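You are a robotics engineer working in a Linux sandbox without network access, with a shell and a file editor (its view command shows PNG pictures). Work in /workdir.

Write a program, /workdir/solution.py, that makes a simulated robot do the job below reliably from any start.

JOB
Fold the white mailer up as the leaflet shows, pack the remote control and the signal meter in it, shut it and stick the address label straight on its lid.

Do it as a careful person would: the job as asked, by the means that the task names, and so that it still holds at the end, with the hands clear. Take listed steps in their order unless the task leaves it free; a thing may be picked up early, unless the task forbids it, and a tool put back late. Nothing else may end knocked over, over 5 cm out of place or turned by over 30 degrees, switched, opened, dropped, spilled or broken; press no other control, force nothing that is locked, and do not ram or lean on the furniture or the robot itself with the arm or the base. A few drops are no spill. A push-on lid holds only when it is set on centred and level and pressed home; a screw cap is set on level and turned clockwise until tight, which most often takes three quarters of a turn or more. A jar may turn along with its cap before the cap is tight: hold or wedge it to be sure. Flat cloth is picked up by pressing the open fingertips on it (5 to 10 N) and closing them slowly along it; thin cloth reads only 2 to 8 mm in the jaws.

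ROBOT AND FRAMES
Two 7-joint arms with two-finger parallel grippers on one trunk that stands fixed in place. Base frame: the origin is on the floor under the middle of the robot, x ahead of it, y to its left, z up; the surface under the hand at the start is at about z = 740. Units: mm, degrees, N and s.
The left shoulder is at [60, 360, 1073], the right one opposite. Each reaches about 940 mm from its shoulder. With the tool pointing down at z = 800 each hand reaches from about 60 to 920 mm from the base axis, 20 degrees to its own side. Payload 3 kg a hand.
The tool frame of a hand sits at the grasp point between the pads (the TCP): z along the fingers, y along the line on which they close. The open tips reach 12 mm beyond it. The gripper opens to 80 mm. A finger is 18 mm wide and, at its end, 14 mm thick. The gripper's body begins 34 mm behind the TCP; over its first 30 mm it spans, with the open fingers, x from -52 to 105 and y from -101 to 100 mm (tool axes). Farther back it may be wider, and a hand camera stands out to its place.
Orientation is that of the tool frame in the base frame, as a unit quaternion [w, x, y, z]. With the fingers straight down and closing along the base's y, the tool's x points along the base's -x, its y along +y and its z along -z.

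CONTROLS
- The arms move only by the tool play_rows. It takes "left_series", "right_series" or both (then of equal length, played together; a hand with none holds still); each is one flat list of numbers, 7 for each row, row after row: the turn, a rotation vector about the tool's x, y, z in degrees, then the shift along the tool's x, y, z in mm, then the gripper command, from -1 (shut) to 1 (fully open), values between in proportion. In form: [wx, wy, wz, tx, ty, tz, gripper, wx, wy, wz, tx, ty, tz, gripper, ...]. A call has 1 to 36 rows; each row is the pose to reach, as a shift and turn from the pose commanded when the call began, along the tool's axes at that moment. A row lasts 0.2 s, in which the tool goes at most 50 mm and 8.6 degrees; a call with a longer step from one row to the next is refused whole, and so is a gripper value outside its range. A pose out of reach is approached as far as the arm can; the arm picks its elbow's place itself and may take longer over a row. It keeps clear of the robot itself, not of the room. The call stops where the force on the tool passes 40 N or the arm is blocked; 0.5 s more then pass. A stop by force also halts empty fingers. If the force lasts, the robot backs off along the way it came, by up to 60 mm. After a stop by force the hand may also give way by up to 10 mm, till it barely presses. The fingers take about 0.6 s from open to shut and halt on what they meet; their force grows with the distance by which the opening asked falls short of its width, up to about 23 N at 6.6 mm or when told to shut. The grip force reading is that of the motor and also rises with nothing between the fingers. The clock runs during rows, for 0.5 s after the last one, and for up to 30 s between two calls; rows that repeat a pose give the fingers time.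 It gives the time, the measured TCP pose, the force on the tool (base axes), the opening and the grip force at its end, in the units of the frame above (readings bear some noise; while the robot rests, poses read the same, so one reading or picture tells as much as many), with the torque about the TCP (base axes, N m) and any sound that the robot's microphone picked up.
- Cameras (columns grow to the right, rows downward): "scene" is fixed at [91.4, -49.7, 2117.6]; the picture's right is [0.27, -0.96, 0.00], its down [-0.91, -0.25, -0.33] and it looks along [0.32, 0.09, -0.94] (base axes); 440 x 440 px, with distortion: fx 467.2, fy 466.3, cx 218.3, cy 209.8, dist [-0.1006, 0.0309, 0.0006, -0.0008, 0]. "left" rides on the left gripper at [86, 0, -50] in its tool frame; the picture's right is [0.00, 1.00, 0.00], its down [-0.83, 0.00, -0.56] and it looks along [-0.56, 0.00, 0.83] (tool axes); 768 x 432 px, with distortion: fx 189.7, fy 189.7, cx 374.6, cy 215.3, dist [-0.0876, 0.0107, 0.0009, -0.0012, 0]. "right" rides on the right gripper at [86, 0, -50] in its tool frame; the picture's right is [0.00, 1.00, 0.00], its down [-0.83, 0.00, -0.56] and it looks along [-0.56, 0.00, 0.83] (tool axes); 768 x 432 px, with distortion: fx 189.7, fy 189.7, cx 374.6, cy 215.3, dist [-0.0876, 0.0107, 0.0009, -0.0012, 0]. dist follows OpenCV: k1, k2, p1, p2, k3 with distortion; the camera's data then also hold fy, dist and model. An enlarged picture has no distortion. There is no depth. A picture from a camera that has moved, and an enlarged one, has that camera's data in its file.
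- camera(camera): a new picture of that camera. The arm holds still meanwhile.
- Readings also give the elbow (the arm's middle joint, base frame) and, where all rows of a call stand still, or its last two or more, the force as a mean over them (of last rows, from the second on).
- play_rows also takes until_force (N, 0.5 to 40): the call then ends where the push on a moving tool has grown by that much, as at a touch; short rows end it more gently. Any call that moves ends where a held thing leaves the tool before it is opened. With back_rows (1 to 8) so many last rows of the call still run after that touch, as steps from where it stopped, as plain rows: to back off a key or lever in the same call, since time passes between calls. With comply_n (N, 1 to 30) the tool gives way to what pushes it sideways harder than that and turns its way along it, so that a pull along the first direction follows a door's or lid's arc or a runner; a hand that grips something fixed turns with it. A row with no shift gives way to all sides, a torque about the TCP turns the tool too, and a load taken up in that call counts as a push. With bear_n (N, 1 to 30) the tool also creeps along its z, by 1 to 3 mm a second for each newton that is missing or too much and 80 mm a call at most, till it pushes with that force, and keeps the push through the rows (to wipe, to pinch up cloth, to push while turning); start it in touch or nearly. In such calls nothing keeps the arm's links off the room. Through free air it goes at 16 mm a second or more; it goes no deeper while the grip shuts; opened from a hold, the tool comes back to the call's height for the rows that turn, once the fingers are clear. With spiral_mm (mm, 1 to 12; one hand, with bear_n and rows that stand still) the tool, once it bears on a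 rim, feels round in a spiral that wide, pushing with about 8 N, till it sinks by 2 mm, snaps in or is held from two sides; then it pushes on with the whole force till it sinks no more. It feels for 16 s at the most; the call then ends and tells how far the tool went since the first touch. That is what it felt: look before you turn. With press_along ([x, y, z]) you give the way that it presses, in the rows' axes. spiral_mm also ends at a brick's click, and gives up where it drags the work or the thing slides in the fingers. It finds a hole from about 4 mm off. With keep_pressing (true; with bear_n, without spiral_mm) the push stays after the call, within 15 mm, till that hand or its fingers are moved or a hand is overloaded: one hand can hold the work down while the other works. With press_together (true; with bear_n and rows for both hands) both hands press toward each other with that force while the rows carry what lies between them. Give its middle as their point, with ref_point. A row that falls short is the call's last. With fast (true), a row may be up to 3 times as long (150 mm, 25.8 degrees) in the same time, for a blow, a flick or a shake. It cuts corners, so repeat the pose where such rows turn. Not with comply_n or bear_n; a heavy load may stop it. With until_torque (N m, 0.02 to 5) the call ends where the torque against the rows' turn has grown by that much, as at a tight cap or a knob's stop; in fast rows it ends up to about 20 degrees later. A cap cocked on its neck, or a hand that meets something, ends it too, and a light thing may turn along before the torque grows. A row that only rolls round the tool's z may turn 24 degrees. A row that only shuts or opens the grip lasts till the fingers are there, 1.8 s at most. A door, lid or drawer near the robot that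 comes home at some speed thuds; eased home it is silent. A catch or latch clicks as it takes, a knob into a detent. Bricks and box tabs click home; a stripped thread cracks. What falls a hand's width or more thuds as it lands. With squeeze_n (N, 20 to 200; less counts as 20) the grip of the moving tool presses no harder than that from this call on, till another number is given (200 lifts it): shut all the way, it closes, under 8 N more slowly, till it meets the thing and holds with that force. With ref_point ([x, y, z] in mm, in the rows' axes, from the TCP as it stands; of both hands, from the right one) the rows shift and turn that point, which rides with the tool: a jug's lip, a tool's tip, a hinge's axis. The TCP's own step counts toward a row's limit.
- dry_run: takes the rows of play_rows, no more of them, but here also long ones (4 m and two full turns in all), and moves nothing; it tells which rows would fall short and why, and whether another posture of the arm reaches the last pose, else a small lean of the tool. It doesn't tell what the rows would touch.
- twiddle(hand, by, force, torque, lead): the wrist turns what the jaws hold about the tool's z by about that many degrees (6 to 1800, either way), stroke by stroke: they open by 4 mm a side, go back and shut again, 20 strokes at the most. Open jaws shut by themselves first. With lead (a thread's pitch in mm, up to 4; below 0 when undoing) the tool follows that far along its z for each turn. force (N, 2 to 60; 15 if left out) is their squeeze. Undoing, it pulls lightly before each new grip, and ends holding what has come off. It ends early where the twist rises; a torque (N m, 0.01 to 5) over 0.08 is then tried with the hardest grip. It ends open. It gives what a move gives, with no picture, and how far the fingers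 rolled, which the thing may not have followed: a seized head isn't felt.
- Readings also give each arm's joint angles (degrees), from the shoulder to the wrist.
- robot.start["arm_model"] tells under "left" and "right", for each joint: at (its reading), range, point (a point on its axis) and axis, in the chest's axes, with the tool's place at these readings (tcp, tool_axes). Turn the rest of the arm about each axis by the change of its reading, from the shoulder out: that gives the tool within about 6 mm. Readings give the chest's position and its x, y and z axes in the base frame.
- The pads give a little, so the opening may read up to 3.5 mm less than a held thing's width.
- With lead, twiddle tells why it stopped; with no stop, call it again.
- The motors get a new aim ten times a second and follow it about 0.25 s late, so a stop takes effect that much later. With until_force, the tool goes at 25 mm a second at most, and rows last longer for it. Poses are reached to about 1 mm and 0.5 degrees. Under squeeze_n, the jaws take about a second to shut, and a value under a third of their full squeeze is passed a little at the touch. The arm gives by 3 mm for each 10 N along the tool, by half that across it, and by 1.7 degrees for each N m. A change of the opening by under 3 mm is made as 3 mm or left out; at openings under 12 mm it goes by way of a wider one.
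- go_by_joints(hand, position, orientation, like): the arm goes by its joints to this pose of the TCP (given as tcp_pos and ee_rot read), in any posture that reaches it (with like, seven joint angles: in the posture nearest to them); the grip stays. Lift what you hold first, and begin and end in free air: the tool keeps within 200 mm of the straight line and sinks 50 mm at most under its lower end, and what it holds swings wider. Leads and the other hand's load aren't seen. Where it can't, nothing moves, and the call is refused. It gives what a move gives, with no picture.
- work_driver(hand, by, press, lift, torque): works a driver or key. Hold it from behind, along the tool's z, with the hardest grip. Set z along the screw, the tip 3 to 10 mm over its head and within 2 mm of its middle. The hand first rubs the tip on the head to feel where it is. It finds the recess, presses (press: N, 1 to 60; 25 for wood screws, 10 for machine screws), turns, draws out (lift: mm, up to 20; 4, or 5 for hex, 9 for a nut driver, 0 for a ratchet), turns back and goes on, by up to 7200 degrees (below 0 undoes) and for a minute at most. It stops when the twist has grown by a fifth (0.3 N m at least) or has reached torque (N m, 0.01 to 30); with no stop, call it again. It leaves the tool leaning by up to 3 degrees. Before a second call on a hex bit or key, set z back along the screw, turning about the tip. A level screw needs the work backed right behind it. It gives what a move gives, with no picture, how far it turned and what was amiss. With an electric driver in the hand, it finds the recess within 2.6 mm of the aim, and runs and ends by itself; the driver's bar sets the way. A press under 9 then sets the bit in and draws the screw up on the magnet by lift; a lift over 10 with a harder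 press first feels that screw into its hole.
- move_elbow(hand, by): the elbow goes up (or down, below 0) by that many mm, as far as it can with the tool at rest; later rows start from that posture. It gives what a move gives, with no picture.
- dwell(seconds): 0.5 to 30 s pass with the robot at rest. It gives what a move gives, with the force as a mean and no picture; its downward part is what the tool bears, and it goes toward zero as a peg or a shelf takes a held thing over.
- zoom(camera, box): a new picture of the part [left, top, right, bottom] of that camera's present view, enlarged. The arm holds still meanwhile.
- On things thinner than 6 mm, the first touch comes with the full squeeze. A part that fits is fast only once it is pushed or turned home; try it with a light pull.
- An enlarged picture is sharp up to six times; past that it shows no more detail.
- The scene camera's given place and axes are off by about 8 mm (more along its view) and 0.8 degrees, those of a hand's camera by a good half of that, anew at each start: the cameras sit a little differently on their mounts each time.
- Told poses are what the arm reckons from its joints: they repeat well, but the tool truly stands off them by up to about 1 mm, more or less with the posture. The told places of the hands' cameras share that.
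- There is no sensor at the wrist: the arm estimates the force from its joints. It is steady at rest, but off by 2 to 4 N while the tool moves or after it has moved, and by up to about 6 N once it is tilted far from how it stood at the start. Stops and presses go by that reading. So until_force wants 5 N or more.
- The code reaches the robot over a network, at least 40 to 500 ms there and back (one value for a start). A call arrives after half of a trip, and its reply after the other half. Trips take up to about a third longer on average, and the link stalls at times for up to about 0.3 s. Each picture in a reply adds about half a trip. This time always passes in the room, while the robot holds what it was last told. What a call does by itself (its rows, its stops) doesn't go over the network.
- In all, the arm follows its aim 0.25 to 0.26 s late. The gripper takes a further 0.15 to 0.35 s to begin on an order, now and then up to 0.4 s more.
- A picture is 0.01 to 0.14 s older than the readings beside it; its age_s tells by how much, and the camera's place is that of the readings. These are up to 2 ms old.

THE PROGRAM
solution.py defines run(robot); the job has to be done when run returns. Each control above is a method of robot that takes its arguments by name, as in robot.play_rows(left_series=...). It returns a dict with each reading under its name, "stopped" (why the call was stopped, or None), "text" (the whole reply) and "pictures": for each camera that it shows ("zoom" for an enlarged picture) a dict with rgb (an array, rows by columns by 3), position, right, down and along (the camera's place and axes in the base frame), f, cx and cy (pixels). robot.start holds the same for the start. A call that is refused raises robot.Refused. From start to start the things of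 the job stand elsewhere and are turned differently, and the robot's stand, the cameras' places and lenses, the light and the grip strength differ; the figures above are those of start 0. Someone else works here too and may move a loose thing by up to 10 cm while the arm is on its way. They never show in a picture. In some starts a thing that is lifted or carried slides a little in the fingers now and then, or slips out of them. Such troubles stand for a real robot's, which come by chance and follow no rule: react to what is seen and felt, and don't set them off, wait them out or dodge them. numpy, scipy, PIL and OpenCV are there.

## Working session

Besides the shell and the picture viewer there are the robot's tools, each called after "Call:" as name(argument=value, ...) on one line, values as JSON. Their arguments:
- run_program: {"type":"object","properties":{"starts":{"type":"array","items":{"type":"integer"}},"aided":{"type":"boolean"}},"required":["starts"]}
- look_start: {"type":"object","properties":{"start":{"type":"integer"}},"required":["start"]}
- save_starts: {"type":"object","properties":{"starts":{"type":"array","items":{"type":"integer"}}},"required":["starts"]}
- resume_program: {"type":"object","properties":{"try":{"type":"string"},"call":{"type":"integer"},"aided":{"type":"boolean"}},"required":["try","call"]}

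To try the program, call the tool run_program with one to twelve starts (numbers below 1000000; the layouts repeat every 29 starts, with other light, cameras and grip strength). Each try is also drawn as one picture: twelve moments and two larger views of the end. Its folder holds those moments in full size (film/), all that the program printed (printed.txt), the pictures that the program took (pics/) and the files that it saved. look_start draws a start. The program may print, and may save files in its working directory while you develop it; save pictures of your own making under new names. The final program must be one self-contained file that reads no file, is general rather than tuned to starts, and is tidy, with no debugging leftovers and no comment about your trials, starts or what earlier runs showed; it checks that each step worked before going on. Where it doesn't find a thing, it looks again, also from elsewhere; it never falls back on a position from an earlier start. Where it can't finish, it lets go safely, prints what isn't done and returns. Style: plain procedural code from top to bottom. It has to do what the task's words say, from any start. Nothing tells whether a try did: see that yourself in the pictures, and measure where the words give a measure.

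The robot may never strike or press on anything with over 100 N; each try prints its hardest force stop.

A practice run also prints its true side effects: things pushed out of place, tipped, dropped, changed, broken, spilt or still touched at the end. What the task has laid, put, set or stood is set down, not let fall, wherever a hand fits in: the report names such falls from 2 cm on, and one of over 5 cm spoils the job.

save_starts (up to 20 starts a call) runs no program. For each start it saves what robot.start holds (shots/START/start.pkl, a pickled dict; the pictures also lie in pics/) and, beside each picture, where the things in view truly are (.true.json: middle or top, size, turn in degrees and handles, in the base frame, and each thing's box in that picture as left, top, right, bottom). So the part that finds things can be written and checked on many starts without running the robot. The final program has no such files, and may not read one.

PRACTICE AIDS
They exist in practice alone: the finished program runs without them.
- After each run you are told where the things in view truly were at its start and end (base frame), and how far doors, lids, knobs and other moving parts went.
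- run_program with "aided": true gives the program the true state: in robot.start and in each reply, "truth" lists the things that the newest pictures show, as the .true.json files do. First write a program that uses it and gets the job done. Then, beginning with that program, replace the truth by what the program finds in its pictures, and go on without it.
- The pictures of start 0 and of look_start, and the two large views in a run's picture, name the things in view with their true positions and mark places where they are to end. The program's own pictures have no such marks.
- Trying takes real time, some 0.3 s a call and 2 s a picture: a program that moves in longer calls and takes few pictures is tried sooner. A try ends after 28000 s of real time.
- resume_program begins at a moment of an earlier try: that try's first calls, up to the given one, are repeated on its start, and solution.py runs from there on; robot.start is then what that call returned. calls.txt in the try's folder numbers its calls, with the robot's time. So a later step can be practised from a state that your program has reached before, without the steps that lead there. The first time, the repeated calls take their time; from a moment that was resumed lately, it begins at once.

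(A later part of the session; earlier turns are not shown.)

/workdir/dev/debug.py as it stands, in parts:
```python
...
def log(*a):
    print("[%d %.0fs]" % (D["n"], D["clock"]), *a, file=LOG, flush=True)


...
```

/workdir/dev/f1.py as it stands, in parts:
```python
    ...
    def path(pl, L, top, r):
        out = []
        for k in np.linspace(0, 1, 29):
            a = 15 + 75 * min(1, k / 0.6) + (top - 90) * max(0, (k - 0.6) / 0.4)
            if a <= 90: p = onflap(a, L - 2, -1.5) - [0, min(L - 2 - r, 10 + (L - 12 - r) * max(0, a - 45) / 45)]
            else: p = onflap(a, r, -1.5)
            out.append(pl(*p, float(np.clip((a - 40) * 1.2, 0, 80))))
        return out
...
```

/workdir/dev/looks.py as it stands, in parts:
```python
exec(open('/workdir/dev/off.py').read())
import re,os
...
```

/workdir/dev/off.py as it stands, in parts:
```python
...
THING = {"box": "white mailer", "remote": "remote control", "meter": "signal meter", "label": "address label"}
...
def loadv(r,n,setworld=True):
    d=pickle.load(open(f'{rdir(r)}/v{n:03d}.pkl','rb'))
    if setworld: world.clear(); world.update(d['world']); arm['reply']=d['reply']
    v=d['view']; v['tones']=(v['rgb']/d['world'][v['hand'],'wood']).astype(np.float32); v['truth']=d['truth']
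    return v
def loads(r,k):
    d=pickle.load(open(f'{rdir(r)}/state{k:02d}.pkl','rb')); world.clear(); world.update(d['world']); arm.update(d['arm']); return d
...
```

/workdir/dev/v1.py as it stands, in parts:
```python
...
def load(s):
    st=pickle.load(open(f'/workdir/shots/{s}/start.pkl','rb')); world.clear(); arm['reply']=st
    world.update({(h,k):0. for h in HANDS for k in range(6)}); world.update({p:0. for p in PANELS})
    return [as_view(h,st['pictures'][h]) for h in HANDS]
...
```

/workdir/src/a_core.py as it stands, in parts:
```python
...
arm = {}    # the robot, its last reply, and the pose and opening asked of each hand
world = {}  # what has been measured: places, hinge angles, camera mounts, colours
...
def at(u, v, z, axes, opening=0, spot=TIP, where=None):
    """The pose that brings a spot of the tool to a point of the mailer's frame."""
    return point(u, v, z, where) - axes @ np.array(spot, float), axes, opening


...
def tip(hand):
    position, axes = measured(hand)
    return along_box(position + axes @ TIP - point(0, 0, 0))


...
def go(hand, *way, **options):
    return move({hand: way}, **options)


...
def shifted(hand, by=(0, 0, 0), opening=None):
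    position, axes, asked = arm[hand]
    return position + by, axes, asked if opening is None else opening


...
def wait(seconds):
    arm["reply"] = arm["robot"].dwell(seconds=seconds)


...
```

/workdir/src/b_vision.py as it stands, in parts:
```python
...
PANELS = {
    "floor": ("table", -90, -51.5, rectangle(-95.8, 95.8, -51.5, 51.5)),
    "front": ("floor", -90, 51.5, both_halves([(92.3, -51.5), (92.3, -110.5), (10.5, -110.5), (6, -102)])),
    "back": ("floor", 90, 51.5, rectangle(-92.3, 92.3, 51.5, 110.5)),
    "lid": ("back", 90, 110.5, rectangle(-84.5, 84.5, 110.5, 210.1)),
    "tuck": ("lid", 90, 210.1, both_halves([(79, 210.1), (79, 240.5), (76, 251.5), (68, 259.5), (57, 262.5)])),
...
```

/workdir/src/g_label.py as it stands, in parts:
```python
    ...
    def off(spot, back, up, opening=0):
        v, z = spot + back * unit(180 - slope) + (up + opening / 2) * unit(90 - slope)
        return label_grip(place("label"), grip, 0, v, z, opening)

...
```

```bash
cd /workdir && cat > /tmp/t.py <<'E'
import re,glob,collections,numpy as np
rows=[]
for f in sorted(glob.glob('runs/*/log.txt')):
    L=open(f).read().split('\n')
    for i,l in enumerate(L):
        if 'play feel_table' in l and i>2 and 'feel_table' in L[i-1] and 'feel_table' in L[i-2] and 'feel_table' not in L[i-3]:
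            for m in re.finditer(r'\| ([lr]) \[([^\]]*)\] F\[([^\]]*)\] w\S+ q\[([^\]]*)\]',l):
                p,F,q=[np.array(m.group(k).split(),float) for k in (2,3,4)]
                if l.count('|')==2: rows.append((f.split('/')[1],m.group(1),p,F,q))
print(len(rows))
z=np.array([r[2][2] for r in rows]); q4=np.array([r[4][3] for r in rows])
for lo in range(50,160,10):
    s=(q4>=lo)&(q4<lo+10)&(z<6)
    if s.any(): print(lo,s.sum(),np.percentile(z[s],[0,25,50,75,90,100]).round(1))
seen=set()
for r in rows:
    if 1.3<r[2][2]<6 and (r[0],r[1]) not in seen: seen.add((r[0],r[1])); print(*r)
E
python /tmp/t.py
```

```text
428
80 16 [0.1 1.6 2.2 2.3 2.4 2.6]
90 13 [-0.5  0.   0.4  0.4  0.7  1. ]
100 11 [-0.1  0.1  0.2  0.3  0.3  0.4]
110 71 [-0.5  0.2  0.3  0.5  0.6  1.4]
120 94 [-0.4  0.2  0.3  0.4  0.6  0.8]
130 92 [-0.3  0.2  0.3  0.5  0.7  1.4]
140 60 [-0.2  0.2  0.3  0.4  0.5  0.9]
150 48 [-0.2  0.2  0.3  0.4  0.9  1.2]
092_start11 l [-151.8  170.3    1.4] [ 0.5 -3.2  3.5] [  5.  39.   0. 114.   0.  27.  -3.]
121_start160 r [158.5  67.9   1.4] [ 0.9 -3.4  5.8] [ 28.  29.  -1. 136.   2.  15.  25.]
121_start166 l [-157.1  -73.4    2.4] [2.4 0.2 5.5] [20. 53. -2. 86.  3. 41. 17.]
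```

```bash
cd /workdir && sed -n 150,219p src/d_plan.py; sed -n 1,30p runs/121_start166/log.txt | grep -v "zoom\|calibrate:" | cut -c1-250; ls runs/121_start166/film; python - <<'E'
import pickle
d=pickle.load(open('runs/121_start166/v003.pkl','rb'))
for k,v in d['truth'].items():
    if 'centre' in v: print(k,v)
E
```

```text
    top, found = heights(("label", "leaflet"), 18), {}
    for hand in HANDS:
        distance = np.linalg.norm(GRID - SHOULDER[hand][:2], axis=-1)
        for camera in (270, 315, 0, 240, 45):
            free = (distance > 278) & (distance < 785) & (GRID[..., 0] > 230)
            for x, y, z in hand_points(tool(mirrored(hand, camera), where=SQUARE), 0):
                free &= np.roll(top, (-round(x / CELL), -round(y / CELL)), (0, 1)) <= z + 12
            found[hand, camera] = free
    return found


def strokes(path, stands):
    """Split a path into stretches, each made with the fingers in two opposite corners: (grips, places) each."""
    spots = spread_over(CORNERS * (154, 68), path)
    found, first = [], 0
    while first < len(path) - 1:
        options = []
        for right, left in zip(range(4), (2, 3, 0, 1)):
            apart = spots[first:, left, 1] - spots[first:, right, 1]
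            grips, length = {}, len(path)
            for hand, corner in (("right", right), ("left", left)):
                runs = {camera: np.append(under(free, spots[first:, corner]) & (apart > -20), False).argmin()
                        for (owner, camera), free in stands.items() if owner == hand}
                camera = max(runs, key=runs.get)
                grips[hand] = (CORNERS[corner], tool(mirrored(hand, camera), where=SQUARE))
                length = min(length, runs[camera])
            options.append((length, apart[:length + 1].min(), grips))
        length, _, grips = max(options, key=lambda option: option[:2])
        if length < 2:
            return None
        found.append((grips, path[first:first + length]))
        first += length - 1
    return found


def plan_slide(start, goal):
    """Strokes that take the flat blank clear of things: slide it to a free spot, turn it there, slide it on."""
    middle = (0, 45)
    outline = np.vstack([rim(panel, 14)[0] for panel in BLANK if np.ptp(panel, axis=0).min() > 14])
    gaps = [cv2.distanceTransform(np.uint8(~covered([footprint(name)], place(name))), cv2.DIST_L2, 5) * CELL
            for name in ("label", "leaflet", *loose_items())]
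    gaps[1] = np.minimum(gaps[1], np.maximum(GRID[..., 0] - 180, 0))
    short, paths = wrap(goal[2] - start[2]), []
    for swing in (short, short - np.sign(short) * 360)[:1 + (abs(short) > 120)]:
        end = np.array([*goal[:2], start[2] + swing])
        paths.append([start] + between(start, end, middle))
        for x in np.arange(max(world["edge"] + 110, 380), world["leaflet", "x"] - 180, 25):
            for y in range(-100, 230, 30):
                first, second = (np.array([*((x, y) - laid(middle, (0, 0, yaw))), yaw]) for yaw in (start[2], end[2]))
                paths.append([start] + between(start, first) + between(first, second, middle) + between(second, end))
    best, stands = (np.inf, None), stances()
    for path in paths:
        spots = spread_over(outline, path[1:])
        room = [under(gap, spots).min(axis=1) for gap in gaps]
        cost = (len(path) + sum(np.sum(np.maximum(0, 16 - gap) ** 2) / 8 for gap in room[:2])
                + sum(25 * (gap.min() < 10) for gap in room[2:]))
        if cost < best[0] and (plan := strokes(path, stands)):
            best = min(best, (cost + 10 * len(plan), plan), key=lambda option: option[0])
    if best[1] is None:
        raise Trouble("the blank cannot be taken hold of")
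    return best[1]


def room_taken(stage, where, path):
    """The cells that have to be free of loose things for a stage and for the way to it."""
    taken = covered([outline for outline, z in ZONES[stage] if z < 25], where, 4)
    fingers = [rectangle(139, 174, 52, 88) * corner for corner in CORNERS if world["front"] < 60]
    for step in path:
        taken |= covered(plan_view() + fingers, step, 6)
    return taken
[1 2s] play survey:852 | l [507.4 229.4 317.7] F[ 0.  -0.2 -0.8] w80.0 q[  7  -5   7 122   4  77  13] | r [ 506.8 -170.3  317.6] F[-0.4 -0.1  0.7] w80.0 q[ 27  -2  -6 119   5  77  19]   box@[556. 108.   1.]166 remote@[488. 390.   8.]-57 meter@[770. 3
[2 2s] camera wide_view:399 {'camera': 'left'}
[3 2s] camera wide_view:399 {'camera': 'right'}
[3 2s] == find cpu 0.8 box True 0.00 [560. 112. 165.]
[3 2s] == find cpu 0.6 leaflet True 0.00 [836.  80. -92.]
[3 2s] == find cpu 1.1 label True 0.00 [ 524. -340. -110.]
[3 2s] == find cpu 0.7 remote True 0.00 [488. 396. -50.]
[3 2s] == find cpu 0.6 meter True 0.00 [768. 360.   5.]
[18 23s] == calibrate cpu 1.8 [557.1 107.4 165.8] box err uv[-1.2  0.3] yaw -0.2 (age 0) mounts [-0.5 -7.8  3.1 -0.2  0.4  0.3 -5.6  0.6  0.5  0.1  0.5  0.5]
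[18 23s] == find cpu 0.7 leaflet True 0.00 [832.  72. -90.]
[18 23s] == find cpu 1.2 label True 0.00 [ 524. -340. -115.]
[18 23s] == find cpu 0.7 remote True 0.00 [488. 384. -55.]
[18 23s] == find cpu 0.7 meter True 0.00 [764. 348.   5.]
[18 23s] == survey cpu 9.1 edge 342.0 ends (np.float64(-580.0), np.float64(620.0)) leaflet [832.  72. -90.] box [557.1 107.4 165.8] box err uv[-1.2  0.3] yaw -0.2 (age 0); remote [488. 384. -55.] remote err uv[ 5.  -3.3] yaw 2.0 (age 0); meter [764. 
[18 23s] #### step 1 raising the front wall
00_0s.png
01_23s.png
02_50s.png
03_72s.png
04_92s.png
05_113s.png
06_148s.png
07_178s.png
08_215s.png
09_253s.png
10_318s.png
11_376s.png
white mailer {'name': 'white mailer', 'centre': [556.0, 108.0, 741.0], 'size': [191.0, 103.0, 3.0], 'yaw': 166.0, 'tilt': 0, 'foot_top_z': [740.0, 743.0], 'n': 3}
remote control {'name': 'remote control', 'centre': [488.0, 390.0, 748.0], 'size': [132.0, 40.0, 16.0], 'yaw': -57.0, 'tilt': 0, 'foot_top_z': [740.0, 755.0], 'n': 3}
signal meter {'name': 'signal meter', 'centre': [770.0, 355.0, 748.0], 'size': [90.0, 50.0, 17.0], 'yaw': 7.0, 'tilt': 0, 'foot_top_z': [740.0, 757.0], 'n': 3}
address label {'name': 'address label', 'centre': [523.0, -337.0, 815.0], 'size': [60.0, 84.0, 0.0], 'yaw': -114.0, 'tilt': 0, 'foot_top_z': [814.0, 816.0], 'n': 3}
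right front ear {'name': 'white mailer right front ear', 'centre': [463.0, 213.0, 741.0], 'handles': [[446.0, 213.0, 741.0]], 'moves': 'turns', 'axis': [0.24, 0.97, 0.0], 'pivot': [486.0, 210.0, 741.0], 'now': -0.0, 'shut_open': [90.0, 0.0], 'n': 3}
tuck flap {'name': 'white mailer tuck flap', 'centre': [499.0, -121.0, 741.0], 'handles': [[494.0, -139.0, 741.0]], 'moves': 'turns', 'axis': [-0.97, 0.24, 0.0], 'pivot': [505.0, -96.0, 741.0], 'now': -0.0, 'shut_open': [90.0, 0.0], 'n': 3}
front wall {'name': 'white mailer front wall', 'centre': [575.0, 186.0, 741.0], 'moves': 'turns', 'axis': [0.97, -0.24, 0.0], 'pivot': [568.0, 158.0, 741.0], 'now': 0.0, 'shut_open': [90.0, 0.0], 'n': 3}
right outer wall {'name': 'white mailer right outer wall', 'centre': [434.0, 138.0, 741.0], 'moves': 'turns', 'axis': [0.24, 0.97, 0.0], 'pivot': [463.0, 131.0, 741.0], 'now': -0.0, 'shut_open': [90.0, 0.0], 'n': 3}
label feeder {'name': 'label feeder', 'centre': [561.0, -354.0, 777.0], 'size': [120.0, 118.0, 75.0], 'yaw': -114.0, 'tilt': 0, 'foot_top_z': [740.0, 815.0], 'n': 3}
lid {'name': 'white mailer lid', 'centre': [517.0, -48.0, 741.0], 'moves': 'turns', 'axis': [-0.97, 0.24, 0.0], 'pivot': [529.0, 1.0, 741.0], 'now': -0.0, 'shut_open': [90.0, 0.0], 'n': 3}
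right wall top {'name': 'white mailer right wall top', 'centre': [402.0, 146.0, 741.0], 'moves': 'turns', 'axis': [0.24, 0.97, 0.0], 'pivot': [406.0, 145.0, 741.0], 'now': -0.0, 'shut_open': [90.0, 0.0], 'n': 3}
left lid wing {'name': 'white mailer left lid wing', 'centre': [620.0, -74.0, 741.0], 'handles': [[637.0, -88.0, 741.0]], 'moves': 'turns', 'axis': [-0.24, -0.97, 0.0], 'pivot': [599.0, -67.0, 741.0], 'now': 0.0, 'shut_open': [90.0, 0.0], 'n': 3}
right inner wall {'name': 'white mailer right inner wall', 'centre': [371.0, 154.0, 741.0], 'handles': [[350.0, 159.0, 741.0]], 'moves': 'turns', 'axis': [0.24, 0.97, 0.0], 'pivot': [399.0, 147.0, 741.0], 'now': -0.0, 'shut_open': [90.0, 0.0], 'n': 3}
right lid wing {'name': 'white mailer right lid wing', 'centre': [414.0, -22.0, 741.0], 'handles': [[392.0, -27.0, 741.0]], 'moves': 'turns', 'axis': [0.24, 0.97, 0.0], 'pivot': [435.0, -26.0, 741.0], 'now': 0.0, 'shut_open': [90.0, 0.0], 'n': 3}
left front ear {'name': 'white mailer left front ear', 'centre': [687.0, 157.0, 741.0], 'handles': [[702.0, 150.0, 741.0]], 'moves': 'turns', 'axis': [-0.24, -0.97, 0.0], 'pivot': [665.0, 165.0, 741.0], 'now': -0.0, 'shut_open': [90.0, 0.0], 'n': 3}
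```

View /workdir/runs/121_start166/film.png

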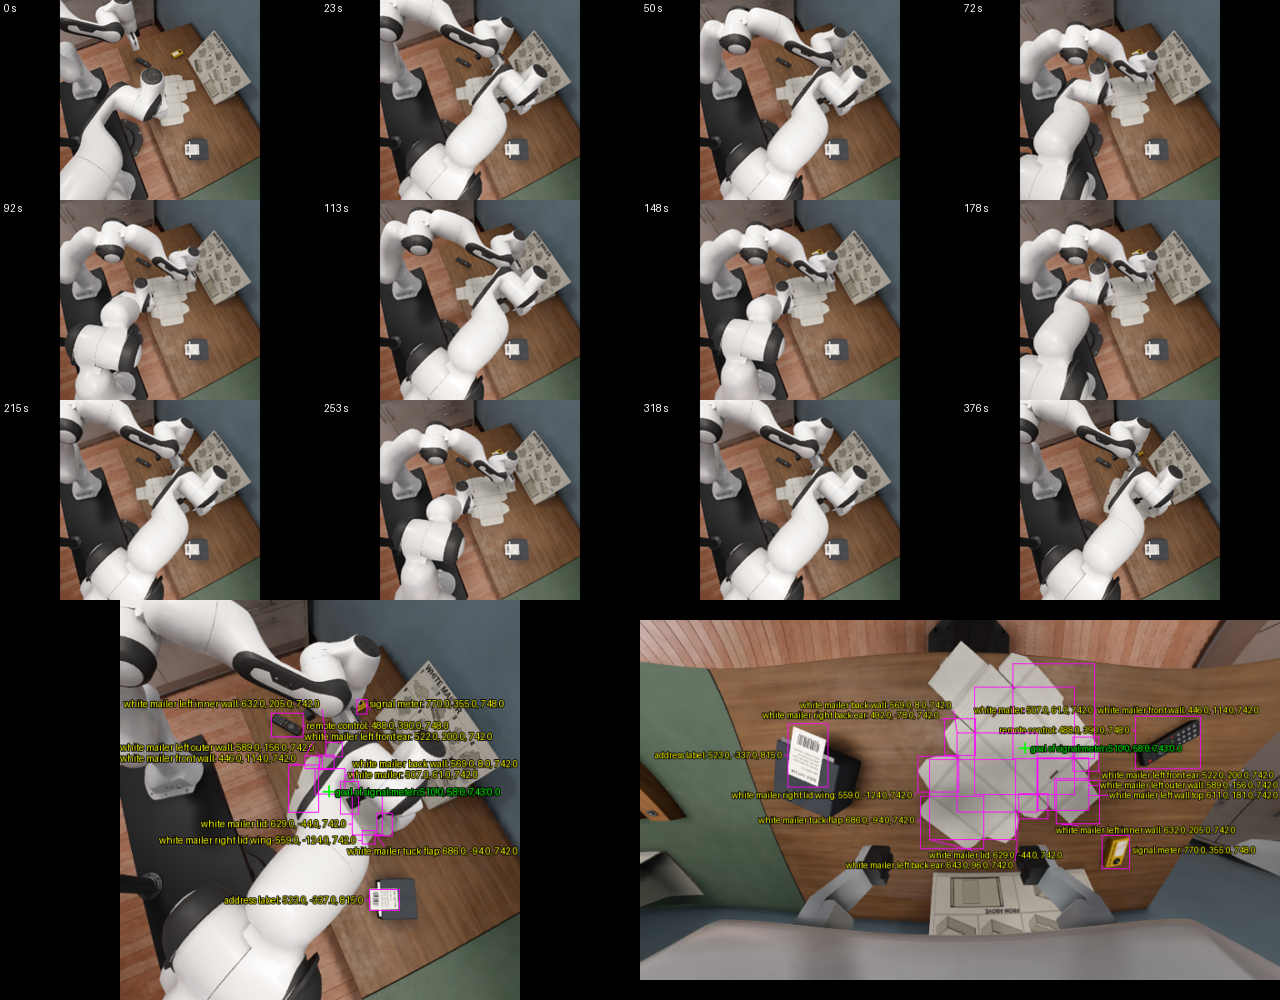

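```bash
cd /workdir && tail -32 runs/121_start166/log.txt | cut -c1-260; cat >> /tmp/t.py <<'E'
for r in rows:
    if r[4][3]<100 and '166' not in r[0]: print(*r)
E
python /tmp/t.py | tail -18
```

```text
[164 326s] play bring_hands:766 | l [-157.1  -73.8  169.8] F[-1.1  0.7 -2.2] w0.0 q[21 36 -3 89  2 55 17] | r [156.9  73.4 170.1] F[0.9 1.  0. ] w0.0 q[ 52  11   1 128  -1  41  54]   
[165 328s] play feel_table:211 | l [-157.6  -73.5   40.2] F[0.1 0.5 0.2] w0.0 q[20 48 -2 88  3 43 17] | r [157.1  73.4  39.9] F[ 1.3 -0.5  0.3] w0.0 q[ 52  28   1 127  -2  25  54]   
[166 329s] play feel_table:211 | l [-157.4  -73.6    6.4] F[-0.2  0.6 -0.2] w0.0 q[20 52 -2 87  3 41 17] | r [156.7  73.3   6.3] F[0.5 1.  0.9] w0.0 q[ 52  33   1 126  -2  21  55]   
[167 331s] play feel_table:212 | l [-157.7  -73.4    2. ] F[ 1.5 -0.6  5.9] w0.0 q[20 53 -2 86  3 41 17] | r [157.1  73.4   0.6] F[0.6 0.4 4. ] w0.0 q[ 52  34   1 126  -2  20  54]   
[168 332s] play feel_table:216 | l [-157.1  -73.3    4.1] F[-0.6  0.2 -0.5] w0.0 q[20 52 -2 87  3 41 17] | r [157.1  73.4   3.5] F[1.4 0.3 1.7] w0.0 q[ 52  33   1 126  -2  21  55]   
[169 333s] play slide_blank:1110 | l [-154.6  -70.7    3.2] F[-1.1 -0.1  0.2] w0.0 q[20 52 -2 87  3 40 17] | r [154.3  70.5   1.7] F[0.7 0.6 0.6] w0.0 q[ 52  34   1 125  -2  21  54]   
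[170 341s] play slide_blank:1111 | l [ -48.4 -124.9    3.4] F[-1.   0.9 -0.8] w0.0 q[ 16  38  -2 116   3  26  12] | r [103.3 198.    2.6] F[0.4 0.  1.3] w0.0 q[ 40  26   1 142  -2  12  43]   box@[38.  25.5  2. ]31
[171 349s] play slide_blank:1111 | l [  81.9 -113.8    3.1] F[-1.5  0.5 -1.5] w0.0 q[ 18  26  -2 142   4  12  13] | r [-13.7 235.6   2.2] F[ 0.6  0.9 -0.2] w0.0 q[ 26  30   1 133  -2  17  30]   box@[40.3 57.1  2. ]61
[172 356s] play slide_blank:1111 | l [182.4 -36.4   3.2] F[-0.6  0.5 -0.4] w0.0 q[ 30  20  -1 158   6   2  23] | r [-19.9 233.3   2.2] F[1.1 1.6 0.2] w0.0 q[ 26  31   1 132  -2  18  29]   box@[38.3 56.6  2. ]63
[173 358s] play slide_blank:1112 | l [187.  -39.1  62.1] F[ 0.1  0.5 -1.6] w0.0 q[ 34   6  -5 162   2  12  26] | r [-23.9 235.7  60.2] F[ 0.8 -0.1 -0.1] w0.0 q[ 25  22   2 134  -2  24  28]   
[174 360s] play rise:740 | r [158.9  68.1 187.5] F[-0.2 -1.1  0.5] w0.0 q[ 24   6   2 133  -1  41  27]   
[175 361s] play rise:740 | l [-158.5  -68.7  188.7] F[ 0.5  0.3 -2.4] w0.0 q[ 32 -19  -5 161  -3  38  30]   
[176 363s] go_b bring_hands:761 | r [135.1 107.6 247.8] F[ 1.  -0.5  1.1] w0.0 q[ 22  15   3 108   6  71  23]   
[177 365s] go_b bring_hands:765 | l [-135.1  108.5  248.3] F[ 0.4  0.1 -1.2] w0.0 q[ 19  11   0 113   5  70  17]   
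[178 367s] play bring_hands:766 | l [-134.8  108.3  247.9] F[ 0.   0.1 -1.7] w80.0 q[ 19  11   0 113   5  70  17] | r [135.3 107.8 248.3] F[ 1.5 -0.6  1. ] w80.0 q[ 22  15   3 108   6  71  23]   
[179 367s] zoom close_view:676 {'camera': 'left', 'box': [152, 29, 450, 285]}
[180 367s] zoom close_view:676 {'camera': 'right', 'box': [304, 24, 601, 281]}
[180 367s] == fit_box cpu 0.7 [477.2   3.1 -96.5] share 0.07 box err uv[63.3 15.5] yaw 34.5 (age 0) 
[181 369s] go_b bring_hands:761 | l [-135.   108.1  268.2] F[ 0.1 -0.9 -2.2] w80.0 q[ 19  10   0 112   5  73  17]   
[182 370s] go_b bring_hands:765 | r [135.  107.9 267.8] F[ 0.3 -0.9  1.8] w80.0 q[ 22  14   3 106   6  74  23]   
[183 371s] play bring_hands:766 | l [-134.9  108.1  268. ] F[ 0.1 -0.9 -2.3] w80.0 q[ 19  10   0 112   5  73  17] | r [134.8 107.9 267.8] F[ 0.5 -1.1  2. ] w80.0 q[ 22  14   3 106   6  74  23]   
[184 371s] camera wide_view:399 {'camera': 'left'}
[185 371s] camera wide_view:399 {'camera': 'right'}
[185 371s] == find cpu 0.8 box True 0.00 [ 508.   60. -130.]
[186 374s] go_b bring_hands:761 | l [-135.5  -28.1  248.1] F[-0.1  0.4 -0.1] w80.0 q[ 18  12  -1 112   5  71  15]   
[187 374s] go_b bring_hands:765 | r [ 70.9 145.3 248. ] F[ 1.8 -1.6  0.8] w80.0 q[ 23  18   3 103   6  72  24]   
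[188 376s] play bring_hands:766 | l [-136.   -27.9  247.6] F[ 0.5  0.6 -0.4] w80.0 q[ 18  12  -1 111   5  71  15] | r [ 71.  145.4 247.5] F[ 2.1 -1.5  0.6] w80.0 q[ 23  18   3 103   6  72  24]   
[189 376s] zoom close_view:676 {'camera': 'left', 'box': [166, 23, 436, 293]}
[190 376s] zoom close_view:676 {'camera': 'right', 'box': [315, 8, 570, 291]}
[190 376s] == fit_box cpu 0.3 [ 507.7   60.6 -131.1] share 0.97 box err uv[-0.1  0.8] yaw -0.1 (age 0) 
[190 376s] TROUBLE the mailer could not be brought to a free place  run:1935 fold_box:1890 achieve:2106 achieve:1871 make_ready:1177
[190 376s] END cpu 40.797772706
121_start166 l [-157.1  -73.4    2.4] [2.4 0.2 5.5] [20. 53. -2. 86.  3. 41. 17.]
092_start10 r [152.1 170.2   0.2] [1.2 0.7 1.9] [30. 48. -1. 96.  1. 36. 27.]
092_start11 r [152.1 169.7   0.7] [-2.1  1.   3.1] [33. 47.  0. 99.  0. 34. 42.]
092_start22 r [152. 170.   1.] [-0.6 -2.3  4.2] [34. 48. -3. 96.  4. 36. 19.]
092_start23 r [160.7  71.6   0.4] [ 0.2 -2.1  4.8] [37. 51.  1. 91. -1. 38. -6.]
092_start9 r [151.7 169.6  -0.5] [0.7 0.5 3.1] [36. 50. -3. 92.  4. 38. 21.]
100_start23 r [160.5  71.6   0.4] [-0.4 -0.4  4. ] [37. 51.  1. 91. -1. 38. -6.]
102_start21 l [-157.3  -73.     0.6] [-0.2 -0.7  4.1] [20. 53. -2. 87.  3. 40. 17.]
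102_start24 r [-1.611e+02  7.470e+01 -1.000e-01] [ 1.1 -0.9  3.5] [34. 48. -3. 96.  4. 36. 29.]
104_start24 r [-1.609e+02  7.420e+01 -1.000e-01] [ 0.8 -0.   5.3] [34. 48. -3. 96.  4. 36. 29.]
104_start86 l [-157.2  -74.     0.5] [-0.7 -0.5 -1. ] [20. 47. -3. 99.  4. 34. 15.]
108_start126 r [152.  170.1   0. ] [1.5 0.3 2.6] [30. 49. -1. 94.  2. 37. 26.]
108_start127 r [152.1 170.3   0.4] [ 3.7 -1.7  3.8] [33. 48.  0. 97. -1. 35. 43.]
109_start127 r [152.  170.1   0.4] [2.1 0.7 5.2] [34. 48.  0. 97.  0. 35. 42.]
109_start137 l [-157.4  -74.     0.5] [1.6 0.5 3.7] [19. 53. -1. 86.  1. 40. 17.]
109_start139 r [1.606e+02 7.230e+01 1.000e-01] [-0.8 -2.2  1.1] [ 38.  52.   1.  89.  -1.  40. -51.]
121_start168 r [161.   72.7   0.5] [-1.8 -2.4  3.5] [ 38.  52.   1.  89.  -2.  40. -50.]
121_start169 r [-160.7   74.2    0.3] [0.2 0.2 2.5] [36. 48. -5. 96.  6. 36. 28.]
```

```bash
cd /workdir && cat mk.py; sed -n 120,260p dev/debug.py
```

```text
"""mk.py [final] [stop=K] [resume=RUN:K] [call=N exp=FILE] [keep=0] [joints=1]"""
import sys,glob,base64,zlib,pickle,os
o=dict(a.split('=') if '=' in a else (a,1) for a in sys.argv[1:])
s=''.join(open(f).read() for f in sorted(glob.glob('/workdir/src/[a-h]_*.py')))
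if 'final' not in o:
    s+=open('/workdir/dev/debug.py').read()
    s+=f"\nSTOP={o.get('stop',99)}\nKEEP={o.get('keep',1)}\nJOINTS={o.get('joints',0)}\nRESUME=None\n"
    if 'resume' in o:
        r,k=o['resume'].split(':'); d=(glob.glob(f'/workdir/runs/{r}') or glob.glob(f'/workdir/runs/{r}*'))[0]
        st=pickle.load(open(f'{d}/state{int(k):02d}.pkl','rb'))
        if 'call' in o:
            st['n']=int(o['call'])
            if os.path.exists(d+'/snap.pkl'):
                sn=pickle.loads(pickle.load(open(d+'/snap.pkl','rb'))[st['n']]); st['world'].update(sn['world']); st['arm'].update(sn['arm']); st['exact']=True
        s+=f"RESUME=pickle.loads(zlib.decompress(base64.b64decode({base64.b64encode(zlib.compress(pickle.dumps(st)))!r})))\n"
        print(d.split('/')[-1],'call',st['n'])
    for k in ('extra','exp'):
        if k in o: s+=open(o[k]).read()
open('/workdir/solution.py','w').write(s)
compile(s,'solution.py','exec')


_as_view = as_view


def as_view(hand, picture):
    view = _as_view(hand, picture)
    if KEEP:
        pickle.dump(dict(view={k: v for k, v in view.items() if k != "tones"}, world=slim() | {(h, "lens"): None for h in HANDS},
                         truth=D["truth"], reply={k: v for k, v in arm["reply"].items() if k.startswith(("left_", "right_"))}),
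                    open("v%03d.pkl" % D["n"], "wb"))
    return view


traced("fit_box", lambda r, *a: f"{place('box')} share {r:.2f} {against_truth('box')} {hinge_report()}")
traced("calibrate", lambda r: f"{place('box')} {against_truth('box')} mounts {np.array([[world[h, k] for k in range(6)] for h in HANDS]).ravel()}")
traced("survey", lambda r: f"edge {world['edge']} ends {world['ends']} leaflet {place('leaflet')} " + "; ".join(
    f"{n} {place(n)} {against_truth(n)}" for n in THING))
traced("find", lambda r, v, n, *a: f"{n} {r} {world.get((n, 'score'), 0):.2f} " + (str(place(n)) if r else ""))
traced("relocate", lambda r, h, n: f"{n} moved {r:.1f} {place(n)} {against_truth(n)}")
traced("work_place", lambda r, s, start, f, sh: f"{s} {start} -> {r}")
traced("choose_label_grip", lambda r, *a: f"{r[:2]}")
traced("label_in_hand", lambda r, *a: f"{r}")
traced("lies_inside", lambda r, *a: f"{r}")
_achieve, _run, _recover = achieve, run, recover


def recover(trouble):
    log("TROUBLE", trouble, "".join(f" {f.name}:{f.lineno}" for f in traceback.extract_tb(trouble.__traceback__)))
    _recover(trouble)


def achieve(what, *a, **kw):
    D["k"] += 1
    if RESUME and D["k"] < RESUME["k"]:
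        return
    if RESUME and D["k"] == RESUME["k"]:
        world.update(RESUME["world"])
        arm.update(RESUME["arm"])
    log("#### step", D["k"], what)
    pickle.dump(dict(k=D["k"], n=D["n"], world=slim(), arm={k: v for k, v in arm.items() if k != "robot"} | dict(
        reply={k: v for k, v in arm["reply"].items() if k.startswith(("left_", "right_"))}),
        start={k: v for k, v in arm["robot"].start.items() if k not in ("pictures", "truth", "text")}), open("state%02d.pkl" % D["k"], "wb"))
    if D["k"] > STOP:
        raise SystemExit
    _achieve(what, *a, **kw)


def run(robot):
    if RESUME:
        D["n"] = RESUME["n"]
        globals()["survey"] = lambda: world.update(RESUME["world"], packed=[])
    try:
        if "experiment" in globals():
            world.update(RESUME["world"])
            arm.update(RESUME["arm"], robot=Proxy(robot, dict(RESUME["start"])), reply=robot.start)
            if not RESUME.get("exact"):
                arm.update({h: (*measured(h), width(h) if width(h) > 10 else 0) for h in HANDS})
            experiment()
            raise SystemExit
        _run(Proxy(robot, dict(RESUME["start"], **{k: v for k, v in robot.start.items() if k != "pictures"}) if RESUME else robot.start))
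    except SystemExit:
        pass
    except Exception:
        log(traceback.format_exc())
        print(traceback.format_exc()[-700:])
    pickle.dump(SNAP, open("snap.pkl", "wb"))
    log("END cpu", time.process_time())
    print("step", D["k"], "calls", D["n"], "t", D["clock"])
```

```bash
cd /workdir && cat > /tmp/x.py <<'E'
def experiment():
    axes=arm["left"][1]
    go("right",shifted("right",(0,0,100)))
    for u,v in ((-157,-73.5),(-170,-73.5),(-157,-90),(-180,-100),(-157,-20),(-100,-140),(0,-150),(0,-80),(100,-160)):
        go("left",shifted("left",(0,0,20)),at(u,v,25,axes),at(u,v,8,axes),mm=15)
        go("left",at(u,v,-1,axes),mm=1.2,until_force=30)
        wait(0.5)
        print(u,v,tip("left"),arm["reply"]["left_wrist_force"],arm["reply"]["left_wrist_torque"])
E
python mk.py joints=1 keep=0 resume=121_start166:1 call=23 exp=/tmp/x.py
```

```text
121_start166 call 23
```

Call:
resume_program(try="121_start166", call=23, aided=true)

```text
start 166: the program ran to its end; ended at 91 s after 29 calls; force stops 0; side effects: none; picture: runs/122_start166/film.png
truly, at the start (base frame, mm): white mailer middle [556.0, 108.0, 741.0], turned 166.0 degrees; remote control middle [488.0, 390.0, 748.0], turned -57.0 degrees; white mailer inside top [555.0, 104.0, 743.0], turned 166.0 degrees; signal meter middle [770.0, 355.0, 748.0], turned 7.0 degrees; address label middle [523.0, -337.0, 815.0], turned -114.0 degrees; white mailer right lid wing middle [414.0, -22.0, 741.0], turned to 0.0 degrees (shut 90.0, open 0.0); white mailer right back ear middle [425.0, 58.0, 741.0], turned to 0.0 degrees (shut 90.0, open 0.0); white mailer lid middle [517.0, -48.0, 741.0], turned to -0.0 degrees (shut 90.0, open 0.0); white mailer tuck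 flap middle [499.0, -121.0, 741.0], turned to -0.0 degrees (shut 90.0, open 0.0); white mailer right front ear middle [463.0, 213.0, 741.0], turned to -0.0 degrees (shut 90.0, open 0.0); white mailer back wall middle [536.0, 29.0, 741.0], turned to -0.0 degrees (shut 90.0, open 0.0); white mailer right outer wall middle [434.0, 138.0, 741.0], turned to -0.0 degrees (shut 90.0, open 0.0); white mailer right wall top middle [402.0, 146.0, 741.0], turned to -0.0 degrees (shut 90.0, open 0.0); white mailer right inner wall middle [371.0, 154.0, 741.0], turned to -0.0 degrees (shut 90.0, open 0.0); white mailer left lid wing middle [620.0, -74.0, 741.0], turned to 0.0 degrees (shut 90.0, open 0.0); white mailer front wall middle [575.0, 186.0, 741.0], turned to 0.0 degrees (shut 90.0, open 0.0)
truly, at the end (base frame, mm): white mailer middle [556.0, 108.0, 742.0], turned 166.0 degrees; remote control middle [488.0, 390.0, 748.0], turned -57.0 degrees; white mailer inside top [555.0, 104.0, 743.0], turned 166.0 degrees; signal meter middle [770.0, 355.0, 748.0], turned 7.0 degrees; address label middle [523.0, -337.0, 815.0], turned -114.0 degrees; white mailer front wall middle [576.0, 186.0, 742.0], turned to -0.0 degrees (shut 90.0, open 0.0); white mailer right front ear middle [464.0, 213.0, 742.0], turned to 0.0 degrees (shut 90.0, open 0.0); white mailer right back ear middle [426.0, 58.0, 742.0], turned to 0.0 degrees (shut 90.0, open 0.0); white mailer right wall top middle [403.0, 146.0, 742.0], turned to -0.0 degrees (shut 90.0, open 0.0); white mailer left front ear middle [687.0, 157.0, 742.0], turned to 0.0 degrees (shut 90.0, open 0.0); white mailer right outer wall middle [435.0, 138.0, 742.0], turned to 0.0 degrees (shut 90.0, open 0.0); white mailer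 right inner wall middle [372.0, 154.0, 742.0], turned to -0.0 degrees (shut 90.0, open 0.0); white mailer right lid wing middle [415.0, -23.0, 742.0], turned to 0.0 degrees (shut 90.0, open 0.0); white mailer left outer wall middle [678.0, 77.0, 742.0], turned to 0.0 degrees (shut 90.0, open 0.0); white mailer back wall middle [537.0, 29.0, 742.0], turned to -0.0 degrees (shut 90.0, open 0.0); white mailer left wall top middle [710.0, 69.0, 742.0], turned to -0.0 degrees (shut 90.0, open 0.0)
truly, parts that move: white mailer right lid wing turns from 90 (shut) to 0 (open) degrees: 0 at the start, 0 to 0 on the way, 0 at the end; white mailer right back ear turns from 90 (shut) to 0 (open) degrees: 0 at the start, 0 to 0 on the way, 0 at the end; white mailer lid turns from 90 (shut) to 0 (open) degrees: -0 at the start, -0 to -0 on the way, 0 at the end; white mailer tuck flap turns from 90 (shut) to 0 (open) degrees: -0 at the start, -0 to -0 on the way, -0 at the end; white mailer right front ear turns from 90 (shut) to 0 (open) degrees: -0 at the start, -0 to -0 on the way, 0 at the end; white mailer back wall turns from 90 (shut) to 0 (open) degrees: -0 at the start, -0 to -0 on the way, -0 at the end; white mailer right outer wall turns from 90 (shut) to 0 (open) degrees: -0 at the start, -0 to -0 on the way, 0 at the end; white mailer right wall top turns from 90 (shut) to 0 (open) degrees: -0 at the start, -0 to -0 on the way, -0 at the end
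-157 -73.5 [-157.2  -73.3    2.3] [-2.8, 1.2, 5.7] [0.16, 0.15, -0.07]
-170 -73.5 [-170.6  -73.2    2.4] [-2.1, 0.4, 5.3] [0.16, 0.05, 0.2]
-157 -90 [-157.5  -89.9    2.4] [-2.4, -0.2, 5.2] [0.14, 0.03, 0.05]
-180 -100 [-179.9  -99.5    2.2] [-2.2, 1.0, 5.5] [-0.02, 0.05, -0.19]
-157 -20 [-157.8  -19.5    5.3] [-2.7, 0.7, 11.1] [0.05, -0.15, -0.06]
-100 -140 [-100.5 -139.8    2.1] [-4.3, -0.5, 5.8] [0.34, -0.16, 0.03]
0 -150 [   0.  -149.7    1.8] [-2.9, 0.5, 7.0] [-0.01, -0.08, -0.02]
0 -80 [ -0.4 -80.1   4.6] [-4.1, 1.8, 13.4] [-0.12, 0.16, -0.05]
line 2141, in experiment
    go("left",at(u,v,-1,axes),mm=1.2,until_force=30)
    ~~^^^^^^^^^^^^^^^^^^^^^^^^^^^^^^^^^^^^^^^^^^^^^^
  File "solution.py", line 170, in go
    return move({hand: way}, **options)
  File "solution.py", line 153, in move
    reply = arm["reply"] = arm["robot"].play_rows(**series, **options)
                           ~~~~~~~~~~~~~~~~~~~~~~^^^^^^^^^^^^^^^^^^^^^
  File "solution.py", line 1974, in call
    r = f(**kw)
           ~~~~~~~~~~~~^^
Refused: row 1 steps farther than a row can; nothing moved

step 0 calls 52 t 91.0
```

```bash
cd /workdir && sed -n '/^def as_view/,/^def wide_view/p' src/b_vision.py; cat > /tmp/maps.py <<'E'
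exec(open('dev/off.py').read())
import os
out={}
for d in sorted(glob.glob('runs/*_start*'))[::-1]:
    s=int(d.split('start')[1])
    if s in out or not all(os.path.exists(d+f) for f in ('/v002.pkl','/v003.pkl','/state01.pkl')): continue
    r=d.split('/')[1]
    try:
        vs=[loadv(r,n) for n in (2,3)]
        loads(r,1)
        for k in PANELS: world.setdefault(k,0.0)
        T={**vs[0]['truth'],**vs[1]['truth']}
        for v in vs: v.pop('truth'); v['tones']=v['tones'].astype(np.float16)
        out[s]=dict(r=r,vs=vs,world={k:v for k,v in world.items() if k[-1]!='lens'},T={n:(*T[THING[n]]['centre'][:2],T[THING[n]]['yaw']) for n in THING})
    except Exception as e: print(r,repr(e))
print(len(out),sorted(out))
pickle.dump(out,open('/tmp/surveys.pkl','wb'))
E
python /tmp/maps.py; df -h /tmp /workdir | tail -2
```

```text
def as_view(hand, picture):
    """A hand camera's picture, with the tool's axes and its colours as multiples of the table's."""
    axes = measured(hand)[1]
    view = dict(picture, hand=hand, tool=axes,
                lens=axes.T @ np.array([picture["right"], picture["down"], picture["along"]]).T)
    if (hand, "wood") not in world:
        grid = np.stack(np.meshgrid(np.arange(380, 700, 4.0), np.arange(-400, 450, 4.0), [TABLE]), -1)[:, :, 0]
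        colours = sample(picture["rgb"], project(view, grid))[in_sight(view, grid)] + 1.0
        warmth = colours[:, 0] / colours[:, 2]
        world[hand, "wood"] = np.median(colours[warmth > np.percentile(warmth, 55)], axis=0)
    view["tones"] = (picture["rgb"] / world[hand, "wood"]).astype(np.float32)
    return view


def rays(view, points):
    mount = [world[view["hand"], k] for k in range(6)]
    return ((points - view["position"]) @ view["tool"] - mount[:3]) @ turn(mount[3:], 1) @ view["lens"]


def project(view, points):
    ray = rays(view, points)
    depth = np.maximum(ray[..., 2], 0.3 * np.hypot(ray[..., 0], ray[..., 1]) + 1e-6)
    x, y = ray[..., 0] / depth, ray[..., 1] / depth
    if "dist" in view:
        k1, k2, p1, p2, k3 = view["dist"]
        square = x * x + y * y
        scale = 1 + square * (k1 + square * (k2 + square * k3))
        x, y = (x * scale + 2 * p1 * x * y + p2 * (square + 2 * x * x),
                y * scale + 2 * p2 * x * y + p1 * (square + 2 * y * y))
    return np.stack([view["cx"] + view["f"] * x, view["cy"] + view.get("fy", view["f"]) * y], -1)


def in_sight(view, points):
    """Which points lie inside the picture, and clear of the hand's own body and open fingers."""
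    x, y, z = np.moveaxis(rays(view, points), -1, 0)
    pixels = project(view, points)
    inside = np.all((pixels > 2) & (pixels < np.array(view["rgb"].shape[1::-1]) - 3), axis=-1)
    fingers = (y > 0.27 * z) & (abs(x) > 0.33 * z) & (abs(x) < 0.55 * z + y)
    return inside & (z > 0.33 * np.hypot(x, y)) & (y < 0.72 * z) & ~fingers


def sample(image, pixels):
    return cv2.remap(image, pixels.astype(np.float32), None, cv2.INTER_LINEAR, borderMode=cv2.BORDER_REPLICATE)


def wide_view(hand):
63 [0, 1, 2, 3, 4, 5, 6, 7, 8, 9, 10, 11, 12, 13, 14, 15, 16, 17, 18, 19, 20, 21, 22, 23, 24, 25, 26, 27, 28, 59, 64, 71, 73, 78, 86, 90, 95, 99, 103, 116, 118, 120, 121, 125, 126, 127, 130, 133, 135, 137, 138, 139, 158, 160, 161, 162, 163, 164, 165, 166, 167, 168, 169]
/dev/vda        252G   14G   68G  18% /
/dev/vda        252G   14G   68G  18% /
```

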